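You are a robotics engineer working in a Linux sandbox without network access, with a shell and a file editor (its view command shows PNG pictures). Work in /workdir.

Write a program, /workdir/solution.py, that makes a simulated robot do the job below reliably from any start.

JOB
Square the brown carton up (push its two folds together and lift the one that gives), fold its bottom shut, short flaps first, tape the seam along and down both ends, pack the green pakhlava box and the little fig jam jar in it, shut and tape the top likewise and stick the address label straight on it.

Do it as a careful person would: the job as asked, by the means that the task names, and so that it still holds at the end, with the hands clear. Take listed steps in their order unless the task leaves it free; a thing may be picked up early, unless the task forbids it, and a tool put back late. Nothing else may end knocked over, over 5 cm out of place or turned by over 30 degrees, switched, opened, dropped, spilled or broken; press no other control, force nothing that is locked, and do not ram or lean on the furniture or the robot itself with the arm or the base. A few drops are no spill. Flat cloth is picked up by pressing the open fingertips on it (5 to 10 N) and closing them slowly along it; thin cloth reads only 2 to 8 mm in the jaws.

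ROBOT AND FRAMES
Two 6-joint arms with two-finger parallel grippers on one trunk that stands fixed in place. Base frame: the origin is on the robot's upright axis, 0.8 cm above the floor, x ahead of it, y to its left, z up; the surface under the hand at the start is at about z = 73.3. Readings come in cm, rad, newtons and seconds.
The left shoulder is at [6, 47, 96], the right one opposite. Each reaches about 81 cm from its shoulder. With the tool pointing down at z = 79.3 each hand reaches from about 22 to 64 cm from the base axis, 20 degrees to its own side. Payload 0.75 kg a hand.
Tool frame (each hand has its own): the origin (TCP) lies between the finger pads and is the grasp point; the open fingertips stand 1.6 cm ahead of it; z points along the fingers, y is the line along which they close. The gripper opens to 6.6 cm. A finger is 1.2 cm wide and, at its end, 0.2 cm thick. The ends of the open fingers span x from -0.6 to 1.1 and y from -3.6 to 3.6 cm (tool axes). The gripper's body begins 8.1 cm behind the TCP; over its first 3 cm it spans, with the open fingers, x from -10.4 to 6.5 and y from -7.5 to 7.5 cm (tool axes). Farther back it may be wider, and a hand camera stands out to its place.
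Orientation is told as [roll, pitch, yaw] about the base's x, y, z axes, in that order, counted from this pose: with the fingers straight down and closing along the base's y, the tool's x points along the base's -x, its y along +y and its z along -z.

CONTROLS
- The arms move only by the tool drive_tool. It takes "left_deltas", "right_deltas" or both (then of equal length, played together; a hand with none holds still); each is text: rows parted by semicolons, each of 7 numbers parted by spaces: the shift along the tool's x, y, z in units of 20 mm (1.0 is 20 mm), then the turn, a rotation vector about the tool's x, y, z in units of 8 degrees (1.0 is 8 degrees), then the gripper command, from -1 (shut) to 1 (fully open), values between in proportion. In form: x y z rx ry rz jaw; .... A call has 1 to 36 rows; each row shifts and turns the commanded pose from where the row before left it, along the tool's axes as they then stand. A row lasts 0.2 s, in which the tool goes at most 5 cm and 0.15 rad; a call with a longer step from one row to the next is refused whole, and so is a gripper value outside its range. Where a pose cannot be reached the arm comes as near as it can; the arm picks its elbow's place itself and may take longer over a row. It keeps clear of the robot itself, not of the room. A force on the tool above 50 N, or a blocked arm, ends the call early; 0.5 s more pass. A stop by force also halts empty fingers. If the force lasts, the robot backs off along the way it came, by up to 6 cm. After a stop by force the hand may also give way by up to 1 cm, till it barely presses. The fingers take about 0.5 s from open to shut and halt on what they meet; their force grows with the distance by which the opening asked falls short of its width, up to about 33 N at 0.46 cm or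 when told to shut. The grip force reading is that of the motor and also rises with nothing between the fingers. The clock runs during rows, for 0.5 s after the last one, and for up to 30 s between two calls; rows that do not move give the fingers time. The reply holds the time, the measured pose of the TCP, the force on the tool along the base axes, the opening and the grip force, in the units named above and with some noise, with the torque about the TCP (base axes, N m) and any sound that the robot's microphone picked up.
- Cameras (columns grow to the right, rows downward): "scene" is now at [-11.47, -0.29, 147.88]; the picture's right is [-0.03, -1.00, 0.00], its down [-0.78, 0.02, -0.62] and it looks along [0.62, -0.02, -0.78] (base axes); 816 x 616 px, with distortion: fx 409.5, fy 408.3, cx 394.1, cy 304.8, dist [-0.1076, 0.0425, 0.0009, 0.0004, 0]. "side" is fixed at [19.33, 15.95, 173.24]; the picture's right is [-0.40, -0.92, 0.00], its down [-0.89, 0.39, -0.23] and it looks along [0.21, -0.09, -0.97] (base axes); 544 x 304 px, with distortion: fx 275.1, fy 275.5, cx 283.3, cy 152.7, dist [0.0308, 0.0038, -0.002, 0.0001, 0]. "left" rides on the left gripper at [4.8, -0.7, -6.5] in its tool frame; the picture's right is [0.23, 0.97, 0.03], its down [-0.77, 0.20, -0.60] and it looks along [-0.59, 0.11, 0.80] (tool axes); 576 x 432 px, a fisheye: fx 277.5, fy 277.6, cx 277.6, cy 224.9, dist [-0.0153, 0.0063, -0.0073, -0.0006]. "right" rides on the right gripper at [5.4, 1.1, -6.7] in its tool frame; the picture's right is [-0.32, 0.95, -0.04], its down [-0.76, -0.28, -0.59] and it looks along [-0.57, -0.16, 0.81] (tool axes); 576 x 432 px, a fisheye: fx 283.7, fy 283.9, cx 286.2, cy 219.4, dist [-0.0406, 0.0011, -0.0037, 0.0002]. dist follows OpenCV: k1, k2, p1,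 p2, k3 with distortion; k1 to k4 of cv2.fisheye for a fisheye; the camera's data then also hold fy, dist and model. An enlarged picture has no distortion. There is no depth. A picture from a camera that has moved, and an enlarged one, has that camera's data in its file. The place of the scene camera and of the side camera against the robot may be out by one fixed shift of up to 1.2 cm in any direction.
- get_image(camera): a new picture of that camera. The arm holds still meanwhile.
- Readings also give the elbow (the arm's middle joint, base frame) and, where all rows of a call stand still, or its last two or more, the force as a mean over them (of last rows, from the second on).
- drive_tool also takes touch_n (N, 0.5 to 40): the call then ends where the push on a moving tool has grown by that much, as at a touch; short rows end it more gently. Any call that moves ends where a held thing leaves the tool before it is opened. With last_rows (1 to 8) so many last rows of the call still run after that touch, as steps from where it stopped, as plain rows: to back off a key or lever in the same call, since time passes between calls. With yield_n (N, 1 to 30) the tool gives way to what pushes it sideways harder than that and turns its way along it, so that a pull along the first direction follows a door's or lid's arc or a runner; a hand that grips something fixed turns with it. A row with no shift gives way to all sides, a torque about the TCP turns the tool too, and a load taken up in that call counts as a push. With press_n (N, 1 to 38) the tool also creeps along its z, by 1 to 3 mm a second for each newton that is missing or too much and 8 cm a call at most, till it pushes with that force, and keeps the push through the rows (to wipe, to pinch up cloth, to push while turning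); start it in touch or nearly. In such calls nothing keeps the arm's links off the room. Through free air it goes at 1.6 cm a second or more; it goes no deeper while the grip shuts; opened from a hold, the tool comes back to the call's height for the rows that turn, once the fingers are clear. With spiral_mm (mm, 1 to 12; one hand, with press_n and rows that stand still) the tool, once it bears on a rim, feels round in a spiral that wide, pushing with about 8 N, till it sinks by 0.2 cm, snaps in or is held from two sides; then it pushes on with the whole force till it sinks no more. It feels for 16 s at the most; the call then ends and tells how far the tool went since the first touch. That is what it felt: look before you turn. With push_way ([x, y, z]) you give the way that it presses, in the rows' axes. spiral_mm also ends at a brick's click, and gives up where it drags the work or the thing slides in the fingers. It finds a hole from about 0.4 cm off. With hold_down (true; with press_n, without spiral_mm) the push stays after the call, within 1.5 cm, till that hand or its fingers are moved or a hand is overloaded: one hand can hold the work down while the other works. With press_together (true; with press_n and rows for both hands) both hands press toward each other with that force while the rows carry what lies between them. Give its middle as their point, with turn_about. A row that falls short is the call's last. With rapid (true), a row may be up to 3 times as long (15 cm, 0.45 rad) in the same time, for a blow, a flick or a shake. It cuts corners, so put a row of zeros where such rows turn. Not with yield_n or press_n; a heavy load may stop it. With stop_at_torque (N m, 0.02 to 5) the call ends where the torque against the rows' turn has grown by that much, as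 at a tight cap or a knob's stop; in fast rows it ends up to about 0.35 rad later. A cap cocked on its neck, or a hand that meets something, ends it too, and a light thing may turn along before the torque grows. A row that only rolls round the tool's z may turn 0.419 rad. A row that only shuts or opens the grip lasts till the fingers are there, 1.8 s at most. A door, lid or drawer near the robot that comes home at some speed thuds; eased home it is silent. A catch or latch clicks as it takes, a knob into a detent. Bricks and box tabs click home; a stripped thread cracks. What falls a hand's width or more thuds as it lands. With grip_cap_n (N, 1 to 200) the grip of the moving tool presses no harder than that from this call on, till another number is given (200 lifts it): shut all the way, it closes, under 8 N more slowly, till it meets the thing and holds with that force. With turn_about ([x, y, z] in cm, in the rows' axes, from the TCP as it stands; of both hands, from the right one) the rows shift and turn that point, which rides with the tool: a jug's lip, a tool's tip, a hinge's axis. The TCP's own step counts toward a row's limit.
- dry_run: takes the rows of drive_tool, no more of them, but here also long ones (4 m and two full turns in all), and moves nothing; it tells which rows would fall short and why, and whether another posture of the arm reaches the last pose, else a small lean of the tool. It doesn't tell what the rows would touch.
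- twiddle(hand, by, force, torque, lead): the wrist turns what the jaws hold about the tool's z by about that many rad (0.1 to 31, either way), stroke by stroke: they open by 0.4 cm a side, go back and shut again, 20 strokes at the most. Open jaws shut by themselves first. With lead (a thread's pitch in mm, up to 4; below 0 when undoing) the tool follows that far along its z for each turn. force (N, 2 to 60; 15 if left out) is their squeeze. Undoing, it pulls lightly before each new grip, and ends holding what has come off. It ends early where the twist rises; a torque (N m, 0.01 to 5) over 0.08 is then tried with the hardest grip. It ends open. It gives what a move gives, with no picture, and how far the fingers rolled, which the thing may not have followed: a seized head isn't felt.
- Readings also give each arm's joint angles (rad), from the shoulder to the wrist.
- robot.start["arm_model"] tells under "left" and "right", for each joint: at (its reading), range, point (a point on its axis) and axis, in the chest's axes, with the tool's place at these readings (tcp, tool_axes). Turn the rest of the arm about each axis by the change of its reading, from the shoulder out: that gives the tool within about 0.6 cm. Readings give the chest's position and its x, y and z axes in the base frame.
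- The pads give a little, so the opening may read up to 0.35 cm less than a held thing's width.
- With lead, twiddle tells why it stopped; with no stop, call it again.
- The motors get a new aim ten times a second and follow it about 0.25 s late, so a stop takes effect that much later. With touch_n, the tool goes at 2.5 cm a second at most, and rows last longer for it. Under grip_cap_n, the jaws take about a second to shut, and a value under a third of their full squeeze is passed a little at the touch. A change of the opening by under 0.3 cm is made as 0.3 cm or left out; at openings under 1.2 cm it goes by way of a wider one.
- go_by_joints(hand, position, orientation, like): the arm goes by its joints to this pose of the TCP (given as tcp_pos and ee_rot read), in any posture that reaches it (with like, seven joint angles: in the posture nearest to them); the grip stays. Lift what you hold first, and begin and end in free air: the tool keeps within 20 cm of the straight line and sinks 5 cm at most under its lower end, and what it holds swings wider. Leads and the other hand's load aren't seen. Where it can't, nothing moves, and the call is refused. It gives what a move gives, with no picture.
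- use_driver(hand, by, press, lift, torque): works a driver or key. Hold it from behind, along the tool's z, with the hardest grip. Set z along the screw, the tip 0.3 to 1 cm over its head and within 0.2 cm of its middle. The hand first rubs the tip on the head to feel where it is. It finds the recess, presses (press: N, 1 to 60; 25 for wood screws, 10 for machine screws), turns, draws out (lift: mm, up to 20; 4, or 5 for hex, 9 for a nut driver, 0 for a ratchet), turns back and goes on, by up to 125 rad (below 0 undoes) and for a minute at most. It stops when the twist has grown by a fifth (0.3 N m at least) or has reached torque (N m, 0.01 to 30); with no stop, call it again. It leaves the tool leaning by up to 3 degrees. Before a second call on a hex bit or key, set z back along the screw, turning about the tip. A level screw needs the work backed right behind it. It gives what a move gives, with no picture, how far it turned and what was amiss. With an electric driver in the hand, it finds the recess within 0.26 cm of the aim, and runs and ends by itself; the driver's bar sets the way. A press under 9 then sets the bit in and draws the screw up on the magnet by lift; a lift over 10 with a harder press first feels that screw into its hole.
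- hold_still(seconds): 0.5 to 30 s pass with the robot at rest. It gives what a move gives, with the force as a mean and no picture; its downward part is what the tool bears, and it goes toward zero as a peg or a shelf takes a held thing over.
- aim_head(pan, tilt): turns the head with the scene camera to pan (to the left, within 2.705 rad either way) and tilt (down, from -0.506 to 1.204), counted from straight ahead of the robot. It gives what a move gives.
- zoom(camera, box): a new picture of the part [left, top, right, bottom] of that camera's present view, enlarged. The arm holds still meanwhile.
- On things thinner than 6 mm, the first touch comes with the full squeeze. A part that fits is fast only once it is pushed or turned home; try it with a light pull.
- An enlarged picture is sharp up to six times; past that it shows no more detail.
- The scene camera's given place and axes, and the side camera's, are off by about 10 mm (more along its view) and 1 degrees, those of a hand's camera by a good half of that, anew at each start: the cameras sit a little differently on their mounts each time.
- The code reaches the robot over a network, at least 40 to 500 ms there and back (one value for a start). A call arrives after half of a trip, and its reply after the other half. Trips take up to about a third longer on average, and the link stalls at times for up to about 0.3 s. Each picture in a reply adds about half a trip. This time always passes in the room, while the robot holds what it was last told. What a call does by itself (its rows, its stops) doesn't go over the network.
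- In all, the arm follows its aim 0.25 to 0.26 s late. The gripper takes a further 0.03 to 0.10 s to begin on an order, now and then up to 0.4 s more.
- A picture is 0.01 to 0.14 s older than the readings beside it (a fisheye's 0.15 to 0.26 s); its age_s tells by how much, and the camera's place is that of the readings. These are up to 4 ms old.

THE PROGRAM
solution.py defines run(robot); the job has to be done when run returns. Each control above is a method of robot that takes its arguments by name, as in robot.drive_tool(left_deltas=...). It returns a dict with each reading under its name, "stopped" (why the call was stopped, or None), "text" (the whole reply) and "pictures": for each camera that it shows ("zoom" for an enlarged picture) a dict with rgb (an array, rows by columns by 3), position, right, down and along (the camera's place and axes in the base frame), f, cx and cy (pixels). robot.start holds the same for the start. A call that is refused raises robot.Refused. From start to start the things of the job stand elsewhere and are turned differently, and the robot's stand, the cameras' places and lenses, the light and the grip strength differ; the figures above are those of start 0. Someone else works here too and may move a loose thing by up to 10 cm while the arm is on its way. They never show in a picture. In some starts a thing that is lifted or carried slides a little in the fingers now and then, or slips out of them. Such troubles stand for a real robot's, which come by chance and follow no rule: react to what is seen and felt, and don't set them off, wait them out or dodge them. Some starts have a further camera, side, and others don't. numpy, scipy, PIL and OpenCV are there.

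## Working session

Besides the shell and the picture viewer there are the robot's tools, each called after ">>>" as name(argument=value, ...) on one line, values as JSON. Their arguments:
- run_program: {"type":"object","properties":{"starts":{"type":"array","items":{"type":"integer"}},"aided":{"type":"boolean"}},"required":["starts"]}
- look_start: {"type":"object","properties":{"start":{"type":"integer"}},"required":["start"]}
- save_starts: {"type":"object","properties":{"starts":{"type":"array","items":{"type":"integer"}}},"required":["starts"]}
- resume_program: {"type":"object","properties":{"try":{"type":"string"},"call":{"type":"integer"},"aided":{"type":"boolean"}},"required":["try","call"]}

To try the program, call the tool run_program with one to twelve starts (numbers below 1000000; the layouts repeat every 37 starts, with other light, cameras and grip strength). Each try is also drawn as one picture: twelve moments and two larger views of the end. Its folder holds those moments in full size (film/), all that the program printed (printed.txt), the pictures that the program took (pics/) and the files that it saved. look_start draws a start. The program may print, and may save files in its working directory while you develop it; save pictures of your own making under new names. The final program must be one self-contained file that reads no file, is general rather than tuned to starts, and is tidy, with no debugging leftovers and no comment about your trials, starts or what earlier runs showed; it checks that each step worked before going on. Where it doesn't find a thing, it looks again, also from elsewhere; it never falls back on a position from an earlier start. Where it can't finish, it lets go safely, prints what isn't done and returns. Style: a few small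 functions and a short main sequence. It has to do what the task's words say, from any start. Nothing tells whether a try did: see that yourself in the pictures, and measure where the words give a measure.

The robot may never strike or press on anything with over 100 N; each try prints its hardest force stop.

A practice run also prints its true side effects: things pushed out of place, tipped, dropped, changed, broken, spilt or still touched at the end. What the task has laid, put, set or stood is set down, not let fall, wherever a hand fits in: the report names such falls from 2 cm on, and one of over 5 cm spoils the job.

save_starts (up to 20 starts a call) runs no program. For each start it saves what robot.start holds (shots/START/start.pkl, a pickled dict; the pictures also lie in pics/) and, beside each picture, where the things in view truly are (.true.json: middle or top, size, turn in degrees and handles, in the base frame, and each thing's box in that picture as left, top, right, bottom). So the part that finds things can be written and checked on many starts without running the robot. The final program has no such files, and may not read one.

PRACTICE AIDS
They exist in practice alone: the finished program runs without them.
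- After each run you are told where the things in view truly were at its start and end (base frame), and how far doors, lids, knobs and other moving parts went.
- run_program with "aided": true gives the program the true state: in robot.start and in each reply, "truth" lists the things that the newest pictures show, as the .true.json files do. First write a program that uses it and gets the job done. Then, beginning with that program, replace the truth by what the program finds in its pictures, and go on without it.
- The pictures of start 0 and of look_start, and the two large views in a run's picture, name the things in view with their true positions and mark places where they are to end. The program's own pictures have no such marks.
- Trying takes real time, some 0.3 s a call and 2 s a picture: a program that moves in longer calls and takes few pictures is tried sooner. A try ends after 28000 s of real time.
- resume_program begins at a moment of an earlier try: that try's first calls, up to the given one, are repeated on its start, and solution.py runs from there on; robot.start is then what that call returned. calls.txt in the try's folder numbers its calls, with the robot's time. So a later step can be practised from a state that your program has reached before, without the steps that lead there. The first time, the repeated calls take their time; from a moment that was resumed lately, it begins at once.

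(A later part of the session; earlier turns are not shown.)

```bash
cd /workdir && cat src/e_steps.py
```

```text
# ------------------------------------------------------------------ where the hands go, in the things' own frames
# k is 1 for the left hand or the far side and -1 for the right hand or the near side.

SIDES = {LEFT: 1, RIGHT: -1}
DOWN = np.array([0, 0, -1])
GUN_GRIP = aim(-3.2, -1.75, 1, 0, 69, 180)
LABEL_SEAT = spot(0, 3.3, CARD, -90)


def inward(k, x, y, z, dip):
    return aim(x, y, z, 90 - 90 * k, dip)


def above(poses, height):
    """The poses, led by one that much over the first."""
    poses = np.reshape(poses, (-1, 4, 4))
    return np.concatenate([shift(z=height) @ poses[:1], poses])


def pair(frame, poses_of, jaw=None):
    return {hand: Way(frame @ poses_of(k), jaw) for hand, k in SIDES.items()}


def at_fold(k, x, z, dip=None):
    """The leading corner of the fingertips at (x, z); the right hand has to lean to get under its fold."""
    return inward(k, x, 0, z, 57.5 + 7.5 * k if dip is None else dip) @ shift(0.5)


def at_lying_flap(angle):
    bearing = np.interp(angle, [0, 90, 130], [170, 135, 112])
    return aim(END - 0.2 - 5 * sin(angle), CARD - WALL / 2 - 5 * cos(angle), 9, bearing, 30)


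def at_end_wall(k, yaw, turned, gap=0):
    """Shut fingertips on an end wall; only a nearly level hand touches it with its pads."""
    return aim(-k * (END + gap), 0, 0, 90 - 90 * k - np.clip(yaw + 77, -17, 17), 11, k * (45 - turned))


def at_short_flap(k, angle):
    return inward(k, k * (6 * sin(angle) - END), 0, 6 * cos(angle) - 0.2, 52)


def at_long_flap(k, angle):
    return inward(k, -5.5 - k / 2, k * (SIDE + 0.2 - 5.8 * sin(angle)), 0.6 + 5.8 * cos(angle), 50)


def inside_long_flap(k, angle):
    return inward(k, -4.5, k * (SHORT / 2 - 0.2 - 5.8 * sin(angle)), 5.8 * cos(angle), 54)


def pinching_long_flap(k, angle, back=0):
    return shift(0, k * SHORT / 2) @ spin(X, k * np.asarray(angle)) @ aim(-7.8, k * CARD / 2, 4.8, 0, 22) @ shift(z=-np.asarray(back))


def on_short_flaps(height, y=0):
    """The open right hand with a finger on each short flap."""
    return shift(-5 + 0.8 * np.maximum(0, height - 3.5), y, height - 0.6) @ spin(X, 10) @ aim(0, 0, 0, 180, 67, 90) @ shift(y=-3.6)


ON_TUBE, ON_SEAM, BESIDE_SEAM = aim(-7, 0, 2 * SIDE + 0.3, 0, 48), aim(-8, 0, 0.6, 0, 48), aim(-7, 6.2, 0.7, -50, 40)
# The roller's way: x, z, the gun's forward lean and the downward push.
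TAPE_START = [(17, 2, 0, 0), (16, -5, -25, 0), (10.6, -5, -25, 0), (10.6, 0.8, -25, 0), (9, 1, -10, 6), (2.5, 1, 0, 6)]
TAPE_FINISH = [(-10, 1, 5, 6), (-13.5, 1, 18, 2), (-14, -1, 31, 0), (-10.6, -1, 31, 0), (-10.6, -5.3, 31, 0)]
TAPE_TEAR = [(-18, -3, 5, 0), (-22, -2, -10, 0), (-24, -1, -17, 0), (-26, 0, -24, 0), (-28, 1, -30, 0)]


def gun_at(stations):
    x, z, lean = np.transpose(stations)[:3]
    return shift(x, 0, z) @ spin(X, 90) @ spin(Z, lean - 60) @ inv(ROLLER)


def item_grip(name, size):
    return aim(0.3, 0, size[Z] - 1.7, 0, 87) if name == BOX else aim(0.5, 0, size[Z] - 2.1, 0, 63)


def item_seat(name, size):
    return shift((1 if name == JAR else -1) * ((LONG - size[X]) / 2 - 1.2), 0, 2 * CARD)


# ------------------------------------------------------------------ choosing among places


def room(hand, frames, poses, blocks=(), jaw=0):
    """For each frame, the least reach or clearance that the hand has to spare at the poses in it."""
    poses = frames[:, None] @ poses
    reach = postures(hand, poses)[1].max(0)
    return (np.minimum(reach, clearance(balls_at(poses, hand_balls(jaw)), blocks)) if blocks else reach).min(1)


def roomiest(*rooms):
    return np.exp(-np.array(rooms)).sum(0).argmin()


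def tumbling(hand, frames):
    """For each of the carton's frames, the hand's lowest poses in turning it over."""
    return frames[:, None] @ shift(z=SIDE - 0.5) @ at_end_wall(SIDES[hand], yaw_of(frames)[:, None], *grid((0, 90), (0, 2.5)))


def tumbling_room(hand, frames, blocks):
    return room(hand, shift()[None], tumbling(hand, frames), [PLATFORM, *blocks])


def best_drift(job):
    """How far the carton should slide to the right as it opens, for both hands to get at it afterward."""
    drifts, blocks = np.arange(0, 13), job.blocks(*job.things)
    tubes = job.carton @ shift(drifts - SHORT / 2)
    return drifts[roomiest(*(tumbling_room(hand, tubes, blocks) for hand in HANDS), 7 - drifts / 4,
                           room(LEFT, tubes, [ON_TUBE, at_fold(1, -END, 4, 44)], blocks))]


def choose_spots(job):
    """Finds where the carton can stand so that both hands manage every step, and where to pack it."""
    x, y, yaw, nearer = grid(np.arange(34, 47, 1.5), np.arange(-24, -3, 2), np.arange(-68, -49, 3), np.arange(0, 15, 2))
    spots, items = spot(x, y, job.table, yaw), job.blocks(BOX, JAR, LABEL)
    packs, rooms = spots @ shift(-nearer), [x - place(job.carton)[X] + 8]
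    for stance in (BOTTOM_UP, TOP_UP):
        rims = spots @ shift(z=MIDDLE_HEIGHT[stance] + WALL / 2)
        rooms += [room(LEFT, rims, [BESIDE_SEAM, shift(z=4) @ at_long_flap(1, 10), at_short_flap(1, 110)]),
                  room(RIGHT, rims, gun_at(TAPE_FINISH[2:]) @ GUN_GRIP)]
    outline = np.array([(a * END, b * SIDE, 3, 0) for a, b in zip(*grid((-1, -0.5, 0.5, 1), (-1, -0.5, 0, 0.5, 1)))])
    rooms += [tumbling_room(LEFT, spots, items), tumbling_room(RIGHT, spots, []),
              tumbling_room(RIGHT, spots, job.blocks(GUN)) + 3, clearance(balls_at(spots, outline), job.blocks(GUN)),
              clearance(balls_at(packs, outline), [PLATFORM, *items]), 7 - nearer / 3,
              room(LEFT, packs, [item_seat(name, job.things[name].size) @ item_grip(name, job.things[name].size) for name in (BOX, JAR)])]
    best = roomiest(*rooms)
    job.work_spot, job.pack_spot = spots[best], packs[best]


# ------------------------------------------------------------------ the steps


def park(job, *hands):
    job.travel({hand: Way(aim(42, 34 * SIDES[hand] - 4, job.table + 32, -20 * SIDES[hand], 45)) for hand in hands or HANDS})


def rise(job, height, *hands, back=0):
    job.arms.glide({hand: Way(shift(z=height) @ job.arms[hand].at @ shift(z=-back)) for hand in hands or HANDS}, speed=10)


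def close_in(job, name, ways_for):
    """Takes the hands to the start of their ways at a thing, following it if it has been moved meanwhile."""
    frame = find(job, name)
    for _ in range(4):
        ways = ways_for(frame)
        job.travel(ways)
        before, frame = frame, find(job, name)
        change = difference(frame, before)
        if norm(change[:3]) < 1.2 and norm(change[3:]) < 6:
            return {hand: way._replace(poses=frame @ inv(before) @ way.poses) for hand, way in ways.items()}
    raise Trouble(f"the {name} does not stay in its place")


def square_up(job, hover=0.1):
    """Pushes the flat carton's folds together and lifts the one that gives."""
    def corner(hand):
        return place(inv(flat) @ arms[hand].at @ shift(-0.5))

    def open_to(angles, forces, speed):
        late, last = np.interp(angles, [25, 70], [0, 1]), np.interp(angles, [50, 85], [0, 1])
        foot, climb = drift * late - FOLD, 3.3 * last
        diagonal = np.column_stack([LONG + SHORT * cos(angles), np.zeros(len(angles)), SHORT * sin(angles)])
        push = diagonal @ flat[:3, :3].T * (forces / norm(diagonal, axis=1))[:, None]
        left = at_fold(1, foot + climb * cos(angles), floor[LEFT] + 0.4 * late + climb, 65 - 21 * last)
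        right = at_fold(-1, foot + diagonal[:, X], floor[RIGHT] + hover + diagonal[:, Z], 50 - 10 * late)
        arms.glide({LEFT: Way(flat @ left, 3 * late, push * (0.8, 0.8, 0) + np.outer(late == 0, 3 * DOWN)),
                    RIGHT: Way(flat @ right, 3 * late, -push)}, speed)
        return norm(corner(RIGHT) - corner(LEFT))

    arms = job.arms
    ways = close_in(job, CARTON, lambda flat: pair(flat, lambda k: at_fold(k, -k * (FOLD + 0.8), [8, 1.2, 0.57 - 0.1 * k]), 0))
    arms.glide({hand: way._replace(push=np.outer([0, 0, 6], DOWN)) for hand, way in ways.items()}, speed=4)
    flat, drift = job.carton, best_drift(job)
    floor = {hand: corner(hand)[Z] for hand in HANDS}
    arms.glide({hand: Way(flat @ at_fold(k, -k * (FOLD + np.array([0.8, 0.1])), floor[hand] + 0.2)) for hand, k in SIDES.items()}, speed=2)
    squeezed = open_to([0, 0, 0, 0, 2, 6], [0, 9, 18, 18, 18, 18], 3)
    log("z", F([corner(h)[Z] - floor[h] for h in HANDS], 2))
    opened = open_to([15, 25], [18, 18], 4)
    log("chords", F([squeezed, opened], 2), "floor", F(floor.values(), 2), "drift", drift)
    if not 0.35 < squeezed - opened < 1.8 or opened < 34.5:
        open_to([2], [8], 6)
        raise Trouble("the carton did not open")
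    open_to([30, 40, 50, 60, 70, 80, 90], [11, 5, 3, 2, 1.5, 1.5, 1.5], 6)
    job.carton, job.stance = flat @ shift(drift - SHORT / 2 + CARD), BOTTOM_NEAR
    find(job, CARTON)


def lock_square(job):
    """The left hand holds the tube square while the right one folds a short bottom flap in, which keeps it so."""
    arms, top = job.arms, 2 * SIDE
    arms.move(LEFT, job.carton @ aim([-END - 2, -END - 3, -7], 0, [7, top + 3, top + 3], 0, [62, 50, 48]), [3, 6, 6], speed=16)
    arms.move(LEFT, job.carton @ ON_TUBE, push=12 * DOWN, speed=6)
    arms.move(RIGHT, job.carton @ inward(-1, END + 5, 0, top + 1, 40), 0, speed=12)
    arc = find(job, CARTON) @ at_lying_flap(np.array([-35, *range(0, 131, 10)]))
    job.travel({RIGHT: Way(above(arc, 2), 0)})
    arms.move(RIGHT, arc, speed=6)
    arms.wait(4)
    arms.move(RIGHT, arc[-2::-2], speed=10)
    job.flaps[BOTTOM, 1] = 70
    rise(job, 4, LEFT, back=5)
    find(job, CARTON)


def tumble(job):
    """Lifts the carton by its end walls, turns it a quarter over and sets it down on the work spot."""
    def clamp(frames, turned, gap, force):
        return {hand: Way(frames @ at_end_wall(k, yaw_of(frames), turned, gap), 0, k * force * frames[..., :3, X])
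                for hand, k in SIDES.items()}

    arms, offset = job.arms, 0 if job.stance == BOTTOM_NEAR else 2.45
    before, after = (place(shift(z=MIDDLE_HEIGHT[stance]) @ spin(X, -90 * stance) @ shift(z=offset))
                     for stance in (job.stance, job.stance + 1))
    close_in(job, CARTON, lambda carton: clamp(carton @ shift(*before) @ shift(z=[5, 5, 5]), np.array([0, 45, 90]), 3, 0))
    start, goal = job.carton @ shift(*before), job.work_spot @ shift(z=after[Z] - 1)
    arms.glide(clamp(start, 0, 2, 0), speed=10)
    arms.glide(clamp(start @ shift(z=[0, 0]), 0, np.array([0.3, 0]), np.array([[0], [10]])), speed=4)
    turned = np.arange(0, 91, 15)
    swing = np.array([moved(start, part * difference(goal, start)) for part in turned / 90])
    place(swing)[:, Z] = job.table + before[Z] * cos(turned) + after[Z] * sin(turned) + 2
    arms.glide(clamp(swing, turned, 0, 10), speed=5)
    arms.glide(clamp(goal, 90, 0, 10), speed=4)
    arms.glide(clamp(goal @ shift(z=[0.3, 6]), 90, np.array([2, 3]), 0), speed=7)
    job.carton, job.stance = job.work_spot @ shift(0, -after[Y]), job.stance + 1
    find(job, CARTON)


def fold_short_flaps(job):
    """Both hands push at once, so that the carton stays put; a hand whose flap is in already steadies the wall."""
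    arms, ahead = job.arms, job.upper_flaps[1] > job.upper_flaps[0] + 30
    close_in(job, CARTON, lambda _: pair(job.rim, lambda k: above(at_short_flap(k, np.array([-25, 50, 110])), 4), 0))
    rim = job.rim
    arms.glide(pair(rim, lambda k: at_short_flap(k, -20)))
    if ahead:
        arms.move(RIGHT, rim @ inward(-1, [END + 2, END + 0.4], 0, -1.5, 52))
        arms.insist({LEFT: Way(rim @ at_short_flap(1, np.array([15, 35, 55, 70])))})
        arms.move(RIGHT, rim @ [inward(-1, END + 1.5, 0, 0, 52), at_short_flap(-1, 0), at_short_flap(-1, 45)], speed=12)
    arms.insist(pair(rim, lambda k: at_short_flap(k, np.array([15, 35, 55, 75, 95, 112, 112][3 * ahead:]))))
    arms.wait(6)
    arms.glide(pair(rim, lambda k: [at_short_flap(k, 85), at_short_flap(k, 50), shift(-3 * k, 0, 7) @ at_short_flap(k, 45)]))
    job.upper_flaps[SHORT_FLAPS] = 70
    find(job, CARTON)


def crease_long_flap(job, k):
    """The left hand turns a long flap in by its edge; for the first, the right hand holds the short flaps down."""
    arms, index = job.arms, 2 if k > 0 else 3
    rest = job.upper_flaps[index]
    aside = np.interp(rest, [-15, 0], [0, 1.2])

    def to_flap(_):
        ways = {LEFT: Way(job.rim @ pinching_long_flap(k, [rest, rest, 35, 75], [6, 0, 0, 0]), 5)}
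        return {RIGHT: Way(job.rim @ on_short_flaps(np.array([12, 3, 0]), aside), WIDE_OPEN), **ways} if k > 0 else ways

    ways, rim = close_in(job, CARTON, to_flap), job.rim
    if k > 0:
        arms.glide({RIGHT: ways[RIGHT]}, speed=7)
    arms.move(LEFT, ways[LEFT].poses[:2])
    arms.grip(LEFT, 0)
    arms.move(LEFT, rim @ pinching_long_flap(k, np.linspace(rest, 35, 6)), speed=4)
    if k > 0:
        arms.move(RIGHT, rim @ on_short_flaps(12, aside))
    arms.move(LEFT, rim @ pinching_long_flap(k, [45, 55, 65, 75]), speed=4)
    arms.wait(4)
    arms.move(LEFT, rim @ pinching_long_flap(k, [60, 45, 45, 45, 45], [0, 0, 0, 0, 7]), [0, 0, 2, 2, 2])
    job.upper_flaps[index], job.upper_flaps[SHORT_FLAPS] = 40, 88


def shut_long_flaps(job):
    """Presses both long flaps flat and leaves the left hand on the seam."""
    arms = job.arms
    close_in(job, CARTON, lambda _: pair(job.rim, lambda k: above(at_long_flap(k, np.array([15, 90])), 3), 0))
    rim = job.rim
    arms.glide(pair(rim, lambda k: at_long_flap(k, 20)))
    arms.insist(pair(rim, lambda k: at_long_flap(k, np.array([45, 60, 75, 88, 88]))))
    arms.wait(6)
    arms.glide(pair(rim, lambda k: [at_long_flap(k, 55), inward(k, -5.5 - 2.5 * k, 3 * k, 8, 50)]), speed=7)
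    job.upper_flaps[LONG_FLAPS] = 52
    arms.move(RIGHT, rim @ inward(-1, END + 3, 0, 12, 50), speed=17)
    find(job, CARTON)
    arms.move(LEFT, job.rim @ shift(z=7) @ ON_SEAM, WIDE_OPEN)
    arms.move(LEFT, job.rim @ ON_SEAM, push=14 * DOWN, speed=6)
    job.upper_flaps[:] = 90


def take_gun(job):
    arms = job.arms
    ways = close_in(job, GUN, lambda gun: {RIGHT: Way(gun @ GUN_GRIP @ shift(z=[-9, 0]), 5.5)})
    job.gun_home = job.gun_home or job.things[GUN]
    arms.glide(ways, speed=7)
    if not 1.5 < arms.grip(RIGHT, 0) < 3:
        raise Trouble("the fingers missed the tape gun's handle")
    arms[RIGHT].load, arms[RIGHT].cargo = 0.55, balls_at(inv(GUN_GRIP), GUN_BALLS)
    rise(job, 8, RIGHT)
    return job.things.pop(GUN)


def lay_gun_down(job, gun):
    arms, poses = job.arms, above(shift(z=0.2) @ gun.frame @ GUN_GRIP, 8)
    job.travel({RIGHT: Way(poses)})
    arms.move(RIGHT, poses)
    arms[RIGHT].load, arms[RIGHT].cargo = 0, np.empty((0, 4))
    arms.grip(RIGHT, 5)
    job.things[GUN] = gun
    rise(job, 0, RIGHT, back=10)


def make_room(job):
    """Lays the tape gun aside if it is in the right hand's way."""
    def spare(aside):
        return clearance(balls, [part._replace(frame=shift(y=-aside) @ part.frame) for part in job.blocks(GUN)]).min()

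    poses = [*job.carton @ at_fold(-1, [FOLD + 1.5, FOLD - 2], 0.3), *tumbling(RIGHT, job.work_spot[None])[0]]
    balls = balls_at(np.array(poses), hand_balls(0))
    if spare(0) < 1:
        aside = next((aside for aside in range(2, 15) if spare(aside) > 1.8), 15)
        gun = take_gun(job)
        lay_gun_down(job, gun._replace(frame=shift(y=-aside) @ gun.frame))


def tape_seam(job):
    """Up the right end wall, along the seam and down the left end wall, where the tape is torn off."""
    def roll(stations):
        arms.move(RIGHT, rim @ gun_at(stations) @ grip, push=np.array(stations)[:, 3:] * DOWN, speed=4.5)

    arms = job.arms
    gun = take_gun(job)
    find(job, CARTON)
    rim = job.rim
    job.travel({RIGHT: Way(rim @ gun_at(TAPE_START + TAPE_FINISH) @ GUN_GRIP)})
    grip, arms.heard = grip_on(job, GUN, GUN_GRIP), ""
    roll(TAPE_START)
    arms.move(LEFT, rim @ [shift(-3, 0, 5) @ ON_SEAM, shift(z=4) @ BESIDE_SEAM, BESIDE_SEAM], [5, 0, 0], np.outer([0, 0, 9], DOWN))
    roll(TAPE_FINISH)
    for station in TAPE_TEAR:
        if "snap" not in arms.heard:
            roll([station])
    taped = "rip" in arms.heard and "snap" in arms.heard
    arms.move(RIGHT, rim @ gun_at([(-20, 6, -20), (0, 7, -10)]) @ grip, speed=15)
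    rise(job, 4, LEFT, back=5)
    lay_gun_down(job, job.gun_home if job.stance == TOP_UP else gun)
    find(job, CARTON)
    if not taped:
        raise Trouble("no tape was heard to run out and tear off")


def shut_and_tape(job):
    fold_short_flaps(job)
    crease_long_flap(job, 1)
    crease_long_flap(job, -1)
    shut_long_flaps(job)
    tape_seam(job)


def spread_long_flaps(job):
    """Bends the long top flaps outward to make way for the hand."""
    arms = job.arms
    arms.glide(close_in(job, CARTON, lambda _: pair(job.rim, lambda k: above(inside_long_flap(k, 20), 6), 0)))
    arms.insist(pair(job.rim, lambda k: inside_long_flap(k, np.array([-10, -20, -30, -38]))))
    arms.wait(4)
    arms.glide(pair(job.rim, lambda k: above(inside_long_flap(k, 0), 6)[::-1]))
    job.upper_flaps[LONG_FLAPS] = -16


def slide_to(job, goal):
    """Pushes the carton along its length with the open fingers of one hand."""
    distance = place(inv(job.carton) @ goal)[X]
    if abs(distance) > 1.5:
        hand = LEFT if distance > 0 else RIGHT
        k = SIDES[hand]
        wall = -k * (END + 0.4)
        poses = inward(k, [wall - 3 * k, wall - 1.5 * k, wall + distance, wall + distance - 3 * k], 0, [14, 7, 7, 14], 46)
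        job.arms.glide(close_in(job, CARTON, lambda carton: {hand: Way(carton @ poses, WIDE_OPEN)}), speed=6)
        job.carton = job.carton @ shift(distance)


def take_item(job, name):
    """One finger goes down beside the thing and feels up to it; then the hand rights itself and the other passes it."""
    def to_item(frame):
        width, grip = job.things[name].size[Y], item_grip(name, job.things[name].size)
        turn, side = grid((0, 180) if name == BOX else np.arange(0, 360, 15), (-1, 1))
        finger = shift(y=side * WIDE_OPEN / 2)[:, None]
        gaps, tilts = np.array([1.2, 1.2, 0, 0, (WIDE_OPEN - width) / 2]), np.array([22, 22, 22, 0, 0])
        pivots = shift(0, side[:, None] * (width / 2 + gaps), place(grip)[Z] + np.array([7, 0, 0, 0, 0]))
        poses = frame @ spin(Z, turn)[:, None] @ pivots @ spin(X, -side[:, None] * tilts) @ shift(z=-place(grip)[Z]) @ inv(finger) @ grip
        others = [PLATFORM, *BODY, *job.blocks(CARTON, *set(job.things) - {name})]
        twist = abs(postures(LEFT, poses[:, -1])[0][0][:, [3, 5]]).sum(1)
        best = roomiest(*(room(LEFT, poses[:, i], shift(), others, WIDE_OPEN) for i in range(5)), 4 - twist / 40)
        return {LEFT: Way(poses[best], WIDE_OPEN)}

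    arms = job.arms
    arms.glide(close_in(job, name, to_item), speed=5)
    size = job.things[name].size
    if abs(arms.grip(LEFT, 0, 8 if name == BOX else 20) - size[Y]) > 0.9:
        raise Trouble(f"the fingers missed the {name}")
    del job.things[name]
    ends = np.array([(x * (size[X] - size[Y]) / 2, 0, size[Z] / 2, 3.3) for x in (-1, 0, 1)])
    arms[LEFT].load, arms[LEFT].cargo = 0.15, balls_at(inv(item_grip(name, size)), ends)
    rise(job, 9, LEFT)
    return size


def pack(job, name):
    arms = job.arms
    size = take_item(job, name)
    lead = np.array([1, 1, 0.8, 0, 0]) * (2 if name == BOX else -1.5)
    poses = shift(lead, 0, [21, 14, 8, 4.5, 0]) @ item_seat(name, size) @ spin(Y, [-16, -11, -5, 0, 0]) @ item_grip(name, size)
    ways = close_in(job, CARTON, lambda carton: {LEFT: Way(carton @ poses)})
    arms.glide(ways, speed=6)
    arms[LEFT].load, arms[LEFT].cargo = 0, np.empty((0, 4))
    arms.grip(LEFT, WIDE_OPEN)
    arms.move(LEFT, ways[LEFT].poses[::-1])


def stick_label(job):
    """The left hand draws the label off its feeder and lays it on; the right one presses it down and wipes it flat."""
    def to_label(label):
        grips = aim(-2.2, -4.4, 0, np.arange(30, 61, 5), 22, -90)
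        best = roomiest(room(LEFT, label @ grips, shift(z=[0, -5]), job.blocks(CARTON), 3),
                        room(LEFT, job.rim @ LABEL_SEAT @ grips, shift()), np.linspace(5, 3, len(grips)))
        back = shift(*-5 * grips[best, :2, Z])
        return {LEFT: Way(label @ above([back, shift()], 5) @ grips[best], 3)}

    arms = job.arms
    ways = close_in(job, LABEL, to_label)
    label = job.things[LABEL].frame
    grip = inv(label) @ ways[LEFT].poses[-1]
    arms.glide(ways, speed=6)
    arms.grip(LEFT, 0)
    arms.move(LEFT, label @ shift(0, [-3, -10, -10], [0.7, 4, 12]) @ grip, speed=5)
    arms[LEFT].cargo = balls_at(inv(grip), np.array([(0, 0, 0, 4), (0, 3, -1, 4)]))
    presser = aim([2, 2, -5], 3.3, [5, 0.6, 0.6], 130, 65)
    close_in(job, CARTON, lambda _: {LEFT: Way(job.rim @ shift(z=[10, 0]) @ LABEL_SEAT @ grip),
                                     RIGHT: Way(job.rim @ shift(13, 0, 4) @ presser[0], 3)})
    seat = job.rim @ LABEL_SEAT
    arms.move(LEFT, shift(z=3.5) @ seat @ grip)
    grip = grip_on(job, LABEL, grip)
    arms.move(LEFT, shift(z=[3.5, 0.4]) @ seat @ grip, speed=3)
    arms.move(RIGHT, job.rim @ presser[:2], push=np.outer([0, 4], DOWN))
    arms.move(LEFT, shift(z=0.9) @ seat @ grip @ shift(z=[0, 0, 0, 0, -7]), 1.3, speed=3)
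    arms[LEFT].cargo = np.empty((0, 4))
    arms.move(RIGHT, job.rim @ presser[2], push=4 * DOWN, speed=5)
    rise(job, 6, back=3)


def attempt(job, step, *choices):
    """Does the step, and again with the next choice of arguments where it goes wrong."""
    for arguments in choices[:-1]:
        try:
            return step(job, *arguments)
        except Trouble as trouble:
            log("RETRY", trouble)
            rise(job, 3, back=3)
    return step(job, *choices[-1])


def run(robot):
    job = Job(robot)
    for name, step in STEPS:
        step(job)


STEPS = [("survey", lambda job: survey(job)), ("spots", choose_spots), ("room", make_room), ("square", lambda job: attempt(job, square_up, [0.1], [-0.05], [0.25], [0.1])), ("lock", lock_square), ("t1", tumble),
         ("bshort", fold_short_flaps), ("bfar", lambda job: crease_long_flap(job, 1)), ("bnear", lambda job: crease_long_flap(job, -1)),
         ("blong", shut_long_flaps), ("btape", tape_seam), ("t2", tumble), ("t3", tumble), ("slide", lambda job: slide_to(job, job.pack_spot)),
         ("spread", spread_long_flaps), ("park", park), ("box", lambda job: pack(job, BOX)), ("jar", lambda job: pack(job, JAR)),
         ("back", lambda job: slide_to(job, job.work_spot)),
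         ("tshort", fold_short_flaps), ("tfar", lambda job: crease_long_flap(job, 1)), ("tnear", lambda job: crease_long_flap(job, -1)),
         ("tlong", shut_long_flaps), ("ttape", tape_seam), ("label", stick_label), ("end", park)]
```

```bash
cd /workdir && cat build.py fk.sh lg.sh ed.py dev/ds.py mont.py; ls dev; cat dev/sq.py; nproc; free -g
```

```text
"""build.py [final] | [fake] [until=STEP] [from=RUN:STEP]"""
import sys,glob,pickle
a=dict((x.split('=')+[''])[:2] for x in sys.argv[1:])
src=''.join(open(f).read() for f in sorted(glob.glob('/workdir/src/[a-y]_*.py')))
if 'final' not in a:
    res,frm,n=None,None,0
    if 'from' in a:
        run,frm=a['from'].split(':'); d=glob.glob(f'/workdir/runs/{run}*')[0]; n,s=pickle.load(open(f'{d}/at_{frm}.pkl','rb')); res=pickle.dumps(s); print('resume',d.split('/')[-1],'call',n)
    src+=f"\nFAKE={'fake' in a}; UNTIL={a.get('until')!r}; FROM={frm!r}; CALL0={n}; OPT={a!r}\nRESUME={res!r}\n"+open('/workdir/src/z_dev.py').read()+(open('/workdir/'+a['x']).read() if 'x' in a else '')
open('/tmp/fake_solution.py' if 'fake' in a else '/workdir/solution.py','w').write(src)
#!/bin/bash
cd /workdir; python3 build.py fake; export OMP_NUM_THREADS=1 OPENBLAS_NUM_THREADS=1
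printf '%s\n' ${@:-$(seq 0 19)} | xargs -P2 -n1 python3 dev/fake2.py | sort -n | sed -E 's/,7[345]\.[0-9]\//\//g; s/cpu [0-9]+ //'
#!/bin/bash
# lg.sh RUN [fromstep] : short log of every start ; lg.sh RUN_startN from to : with the moves
cd /workdir
if [ -n "$3" ]; then sed -n "/STEP $2 /,/STEP $3 /p" runs/$1*/log.txt | cut -c1-${W:-150}; else
for d in runs/$1*; do echo "== $d"; sed -n "/STEP ${2:-square} /,\$p" $d/log.txt | grep -v '^  \. \|rooms\| d -\?0.0,-\?0.0,-\?0.0/-\?0 ' | sed -E 's/,7[345]\.[0-9]\//\//g; s/,-?0.0\//\//; s/ [bt][a-z]=0//g; s/ tilt 0//' | cut -c1-${W:-220}; done; fi
"""helper: from ed import sub; sub(file, old, new)"""
import glob
def sub(old,new,f=None):
    fs=[x for x in (glob.glob('/workdir/src/*.py') if f is None else [f]) if old in open(x).read()]
    assert len(fs)==1 and open(fs[0]).read().count(old)==1,(fs,old[:70])
    s=open(fs[0]).read(); open(fs[0],'w').write(s.replace(old,new))
def fun(name,new):
    """replace a top-level function"""
    import re
    for f in sorted(glob.glob('/workdir/src/[a-y]_*.py')):
        s=open(f).read(); m=re.search(r'^def %s\(.*?(?=^\S|\Z)'%name,s,re.S|re.M)
        if m: open(f,'w').write(s[:m.start()]+(new.strip('\n')+'\n\n\n' if new.strip() else '')+s[m.end():]); return
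    raise KeyError(name)
"""dataset helpers"""
import glob,pickle,sys,os
exec(''.join(open(f).read() for f in sorted(glob.glob('/workdir/src/[a-y]_*.py'))))
np.set_printoptions(precision=2,suppress=True,linewidth=200)
def rich(v):
    if isinstance(v, tuple) and len(v) == 3 and isinstance(v[0], str): return Block(*v[1:])
    if isinstance(v, dict): return {k: rich(x) for k, x in v.items()}
    if isinstance(v, list): return [rich(x) for x in v]
    return v
def recs(d):
    d=glob.glob('/workdir/runs/'+d)[0] if not d.startswith('/') else d
    out=[]; f=open(d+'/rec.pkl','rb')
    while True:
        try: r=pickle.load(f)
        except EOFError: return out
        r['file']='%s/v%03d.jpg'%(d,r['n']); r['state']=rich(r['state']); out.append(r)
def pic(r): return {**r['pic'],'rgb':cv2.imread(r['file'])[...,::-1].copy()}
def rectify(c,frame,w,h,res):
    i,j=np.meshgrid(np.arange(int(w*res)),np.arange(int(h*res)))
    uv=project(c,carried(frame,np.stack([i/res-w/2,h/2-j/res,0*i],-1))).astype(np.float32)
    return cv2.remap(np.ascontiguousarray(c['rgb']),uv[...,0],uv[...,1],cv2.INTER_CUBIC)
def show(ims,cols,w=None,f='/workdir/m.png'):
    ims=[np.dstack([i]*3) if i.ndim==2 else i for i in ims]
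    if w: ims=[cv2.resize(i,(w,int(w*i.shape[0]/i.shape[1])),interpolation=cv2.INTER_AREA) for i in ims]
    H,W=max(i.shape[0] for i in ims),max(i.shape[1] for i in ims); out=np.zeros((H*-(-len(ims)//cols),W*cols,3),np.uint8)
    for k,i in enumerate(ims): out[k//cols*H:,k%cols*W:][:i.shape[0],:i.shape[1]]=i
    cv2.imwrite(f,out[...,::-1])
def F(v, n=1): return ','.join('%.*f' % (n, x) for x in v)
def FF(T): return F(place(T)) + '/%.0f' % yaw_of(T)
import sys
from PIL import Image, ImageDraw
def mont(files,out='m.png',cols=2,w=800):
    ims=[Image.open(f).convert('RGB') for f in files]
    ims=[i.resize((w,int(i.height*w/i.width)),Image.LANCZOS) for i in ims]
    h=max(i.height for i in ims); rows=(len(ims)+cols-1)//cols
    W=Image.new('RGB',(cols*w,rows*h))
    for k,i in enumerate(ims):
        ImageDraw.Draw(i).text((3,3),files[k].split('/')[-1],fill=(255,255,0))
        W.paste(i,((k%cols)*w,(k//cols)*h))
    W.save(out)
if __name__=='__main__':
    mont(sys.argv[3:],cols=int(sys.argv[1]),w=int(sys.argv[2]))
cal.py
design.py
ds.py
e1.py
e10.py
e11.py
e12.py
e13.py
e14.py
e15.py
e16.py
e17.py
e18.py
e19.py
e2.py
e20.py
e21.py
e22.py
e23.py
e24.py
e25.py
e26.py
e27.py
e28.py
e29.py
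e3.py
e30.py
e4.py
e5.py
e6.py
e7.py
e8.py
e9.py
fake.py
fake2.py
gun.py
guns.json
kin.py
lib0.py
lib1.py
sq.py
sysid.py
top.py
tp.py
up.py
vw.py
x1.py
x2.py
def square(robot):
    b=Bot(robot); T={t['name']:t for t in robot.start['truth']}
    c=T['brown carton']; a=np.radians(c['yaw']); u=V(np.cos(a),np.sin(a),0); f=np.cross(Z,u); zt=c['foot_top_z'][0]
    o=V(*c['centre'][:2],zt)-11*u
    P=lambda s,t,z:o+s*u+t*f+z*Z
    RL=lambda e:frame(u*cs(e)-Z*sn(e),f); RR=lambda e:frame(-u*cs(e)-Z*sn(e),-f)
    b.call('aim_head',pan=-0.2,tilt=0.9)
    def see(tag): b.pic('scene',[200,170,500,395]); b.ang(tag)
    rp=lambda s,z,e=62:(tip(RR(e),P(s,0,z),x=-.5),RR(e),3)
    lp=lambda s,z,e=64:(tip(RL(e),P(s,0,z),x=-.5),RL(e),3)
    b.move(left=lp(-7,12),right=rp(39,15))
    b.move(left=lp(-4,0.),right=rp(38.5,0.5))
    b.move(right=rp(32.5,.7),v=4); see('slid')
    o=o-4*u
    def go(A,v=5):
        L=[];R=[]
        for a in A:
            n=np.interp(a,[2,8,20,40],[18,14,5,1]); d=unit(u*(22+15*cs(a))+Z*15*sn(a))
            L.append(forced(b,'left',lp(0,np.interp(a,[20,70],[.1,.5]),np.interp(a,[20,70],[64,44])),d*n*.55))
            R.append(forced(b,'right',rp(22+15*cs(a),.3+15*sn(a),np.interp(a,[20,70],[62,40])),-d*n))
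        b.move(left=L,right=R,v=v); see(A[-1])
    go([2]); go([8,14,20],3); go([30,40,50,60,70,80,92])
    b.rp,b.lp,b.go=rp,lp,go
    return b,see
def cframe(b):
    c=b.truth['brown carton']; a=np.radians(c['yaw']); u=V(np.cos(a),np.sin(a),0); f=np.cross(Z,u); o=V(*c['centre'])-.2*Z
    return (lambda s,t,z:o+s*u+t*f+z*Z),u,f
2
               total        used        free      shared  buff/cache   available
Mem:               3           0           3           0           0           3
Swap:              0           0           0
```

```bash
cd /workdir && ls runs/061*/ | head -30; for s in 0 6 9; do ./lg.sh 061_start$s square t1; done
```

```text
runs/061_start0/:
at_lock.pkl
at_room.pkl
at_spots.pkl
at_square.pkl
at_survey.pkl
calls.txt
film
film.png
log.txt
pics
printed.txt
rec.pkl
solution.py
v007.jpg
v009.jpg
v010.jpg
v012.jpg
v013.jpg
v016.jpg
v017.jpg
v019.jpg
v020.jpg
v023.jpg
v024.jpg
v026.jpg
v027.jpg
v029.jpg
v030.jpg
v032.jpg
STEP square 49 t=86
  50 CARTON 45.3,-14.4,73.2/-80 d 0.0,0.0,0.0/-0 z0.2 tilt 0 
  . 51 travel:354 l e=0.1,-0.1,-0.1 r0 F=-7,6,0 w0.0 r e=0.1,-0.0,-0.0 r0 F=-9,-0,1 w0.0
  52 CARTON 45.3,-14.4,73.2/-80 d 0.0,0.0,0.0/-0 z0.2 tilt 0 wl=2
  . 53 square_up:708 l e=-0.2,-0.0,0.1 r1 F=-5,5,11 w0.0 r e=0.2,-0.0,0.2 r0 F=-9,-5,19 w0.0
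  rooms best_drift 4 2.9,3.0,6.0,5.8
  . 54 square_up:711 l e=0.1,-0.1,0.1 r0 F=-7,7,2 w0.0 r e=0.2,-0.1,-0.1 r0 F=9,-1,-6 w0.0
  . 55 open_to:702 l e=0.7,0.3,-0.1 r1 F=-5,19,4 w0.0 r e=-0.5,0.5,0.0 r2 F=10,-17,-5 w0.0
z -0.12,1.70
  . 56 open_to:702 l e=0.7,0.3,-0.1 r1 F=-5,19,2 w0.0 r e=-0.5,0.8,0.3 r2 F=8,-15,1 w0.0
chords 36.62,35.67 floor 0.59,0.83 drift 4
  . 57 open_to:702 l e=-0.0,0.3,-0.5 r1 F=7,-6,-9 w3.0 r e=0.0,-0.1,-0.1 r0 F=6,-2,-4 w3.0
  58 CARTON 43.8,-9.5,73.2/-80 d -2.0,-0.6,0.0/-0 z2.1 tilt 9 wl=97 wr=97
STEP lock 58 t=109
  . 59 lock_square:727 l e=0.4,0.2,0.0 r1 F=-8,9,-1 w6.0
  . 60 lock_square:728 l e=-0.5,0.9,-2.8 r4 F=2,-0,2 w6.0
  . 61 lock_square:729 r e=0.0,0.0,-0.0 r0 F=9,1,-4 w0.0
  62 CARTON 43.5,-15.4,73.2/-81 d 5.8,-1.4,0.0/-1 z6.8 tilt 37 tf=0 wl=49 wr=49
FAILED lock RuntimeError('collapsed') [('lock_square', 730), ('find', 1065)]
  END z6.8 tilt 37 tf=0 wl=49 wr=49 [('green pakhla', [37.1, 32.1, 75.0], 0.0, 0), ('little fig j', [39.6, 20.7, 75.6], -108.0, 0), ('address labe', [
STEP square 49 t=69
  50 CARTON 50.7,-13.0,73.2/-79 d 0.0,0.0,0.0/-0 z0.2 tilt 0 
  . 51 travel:354 l e=-0.2,-0.0,0.1 r0 F=-6,4,2 w0.0 r e=0.1,-0.0,-0.0 r0 F=-10,1,2 w0.0
  52 CARTON 50.7,-13.0,73.2/-79 d 0.0,0.0,0.0/-0 z0.2 tilt 0 wl=2
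  . 53 square_up:708 l e=-0.4,0.2,-0.1 r1 F=-12,10,15 w0.0 r e=-0.0,-0.1,-0.0 r0 F=-14,-2,14 w0.0
  rooms best_drift 5 1.8,-0.2,5.8,4.2
  . 54 square_up:711 l e=0.2,0.1,0.2 r0 F=-10,9,4 w0.0 r e=0.0,-0.1,-0.1 r0 F=12,-0,-6 w0.0
  . 55 open_to:702 l e=0.4,-0.2,0.4 r1 F=-11,24,11 w0.0 r e=-0.7,0.4,0.0 r2 F=13,-16,-6 w0.0
z 0.45,1.69
  . 56 open_to:702 l e=0.5,-0.1,0.4 r1 F=-9,22,16 w0.0 r e=-0.5,0.7,0.2 r2 F=11,-16,-0 w0.0
chords 36.20,35.23 floor 0.38,0.66 drift 5
  . 57 open_to:702 l e=1.4,1.1,0.4 r1 F=8,-0,-2 w3.0 r e=1.8,-3.5,0.0 r3 F=9,-10,0 w3.0
  58 CARTON 50.0,-10.0,73.2/-81 d -0.9,-0.2,0.0/-2 z4.7 tilt 24 wl=2
FAILED square RuntimeError('collapsed') [('<lambda>', 998), ('attempt', 985), ('square_up', 721), ('find', 1065)]
  END z4.7 tilt 24 wl=2 [('green pakhla', [35.5, 30.1, 74.9], 38.0, 0), ('little fig j', [38.2, 18.6, 75.6], -108.0, 0), ('address labe', [54.5, 25.2,
STEP square 49 t=71
  50 CARTON 40.8,-13.6,73.3/-105 d 0.0,0.0,0.0/-0 z0.2 tilt 0 
  . 51 travel:354 l e=-0.0,-0.1,0.1 r0 F=-11,8,2 w0.0 r e=0.1,0.1,-0.0 r0 F=1,-1,3 w0.0
  52 CARTON 40.8,-13.6,73.3/-105 d 0.0,0.0,0.0/-0 z0.2 tilt 0 wl=2
  . 53 square_up:708 l e=-0.0,-0.0,0.2 r0 F=-13,11,14 w0.0 r e=-0.3,-0.2,-0.1 r1 F=-10,-4,20 w0.0
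  rooms best_drift 7 2.5,3.7,5.2,2.0
  . 54 square_up:711 l e=0.1,0.2,0.1 r0 F=-10,9,2 w0.0 r e=-0.1,0.0,-0.1 r0 F=-4,-1,3 w0.0
  . 55 open_to:702 l e=-4.8,-4.6,0.5 r6 F=-6,5,4 w0.0 r e=-0.8,2.9,0.9 r5 F=1,1,-7 w0.0
z 0.49,2.56
  . 56 open_to:702 l e=-4.5,-4.3,0.2 r5 F=-9,8,4 w0.0 r e=-1.1,2.7,0.6 r5 F=-2,0,-5 w0.0
chords 28.78,28.87 floor 0.64,0.55 drift 7
  . 57 open_to:702 l e=-1.9,-2.2,0.1 r3 F=-3,2,1 w0.0 r e=-0.2,1.4,0.5 r3 F=-3,0,4 w0.0
RETRY the carton did not open
  . 58 rise:674 l e=-0.1,-0.2,-0.0 r0 F=11,-10,-5 w0.0 r e=0.2,0.0,0.0 r0 F=6,1,-6 w0.0
  59 CARTON 37.5,-19.3,73.3/-97 d 6.4,-1.7,0.0/8 z0.2 tilt 0 wl=2
  . 60 travel:354 l e=-0.1,-0.1,-0.0 r0 F=10,-11,-4 w0.0 r e=-0.1,0.1,-0.0 r0 F=-2,1,-5 w0.0
  61 CARTON 37.5,-19.3,73.3/-97 d 0.0,0.0,0.0/0 z0.2 tilt 0 wl=2
  . 62 square_up:708 l e=-0.1,-0.0,0.2 r0 F=-10,11,14 w0.0 r e=-0.3,0.0,-0.2 r1 F=-8,1,15 w0.0
  rooms best_drift 2 3.3,3.6,6.5,5.7
  . 63 square_up:711 l e=0.2,0.1,0.2 r0 F=-8,9,4 w0.0 r e=0.0,-0.1,-0.1 r1 F=-1,-2,1 w0.0
  . 64 open_to:702 l e=0.8,0.1,0.4 r1 F=-3,23,10 w0.0 r e=-0.2,0.7,0.5 r2 F=2,-18,-6 w0.0
z 0.37,2.03
  . 65 open_to:702 l e=0.9,0.1,0.4 r1 F=-1,20,10 w0.0 r e=-0.4,0.9,0.5 r2 F=0,-15,1 w0.0
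chords 36.51,35.56 floor 0.63,0.51 drift 2
  . 66 open_to:702 l e=0.5,0.5,-0.4 r1 F=9,-6,-7 w3.0 r e=0.2,-0.0,0.1 r0 F=-6,-4,5 w3.0
  67 CARTON 36.5,-14.1,73.3/-98 d 0.0,-1.6,0.0/-1 z0.2 tilt 0 wl=89 wr=89
STEP lock 67 t=100
  . 68 lock_square:727 l e=-0.2,-0.0,0.0 r0 F=-10,9,-1 w6.0
  . 69 lock_square:728 l e=-0.6,0.8,-2.5 r3 F=1,-1,3 w6.0
  . 70 lock_square:729 r e=-0.0,0.1,0.0 r1 F=7,1,-3 w0.0
  71 CARTON 36.6,-13.3,73.3/-99 d -0.8,0.0,0.0/-1 z0.2 tilt 0 wl=32
FAILED lock RuntimeError('collapsed') [('lock_square', 730), ('find', 1065)]
  END z0.2 tilt 0 wl=32 [('green pakhla', [35.9, 32.4, 75.0], 25.0, 0), ('little fig j', [33.4, 21.2, 75.8], -84.0, 0), ('address labe', [49.7, 30.7, 
```

```bash
cd /workdir && python3 mont.py 2 800 runs/061_start0/v058.jpg runs/061_start6/v058.jpg runs/061_start9/v067.jpg runs/061_start9/v071.jpg
```

```text
(no output)
```

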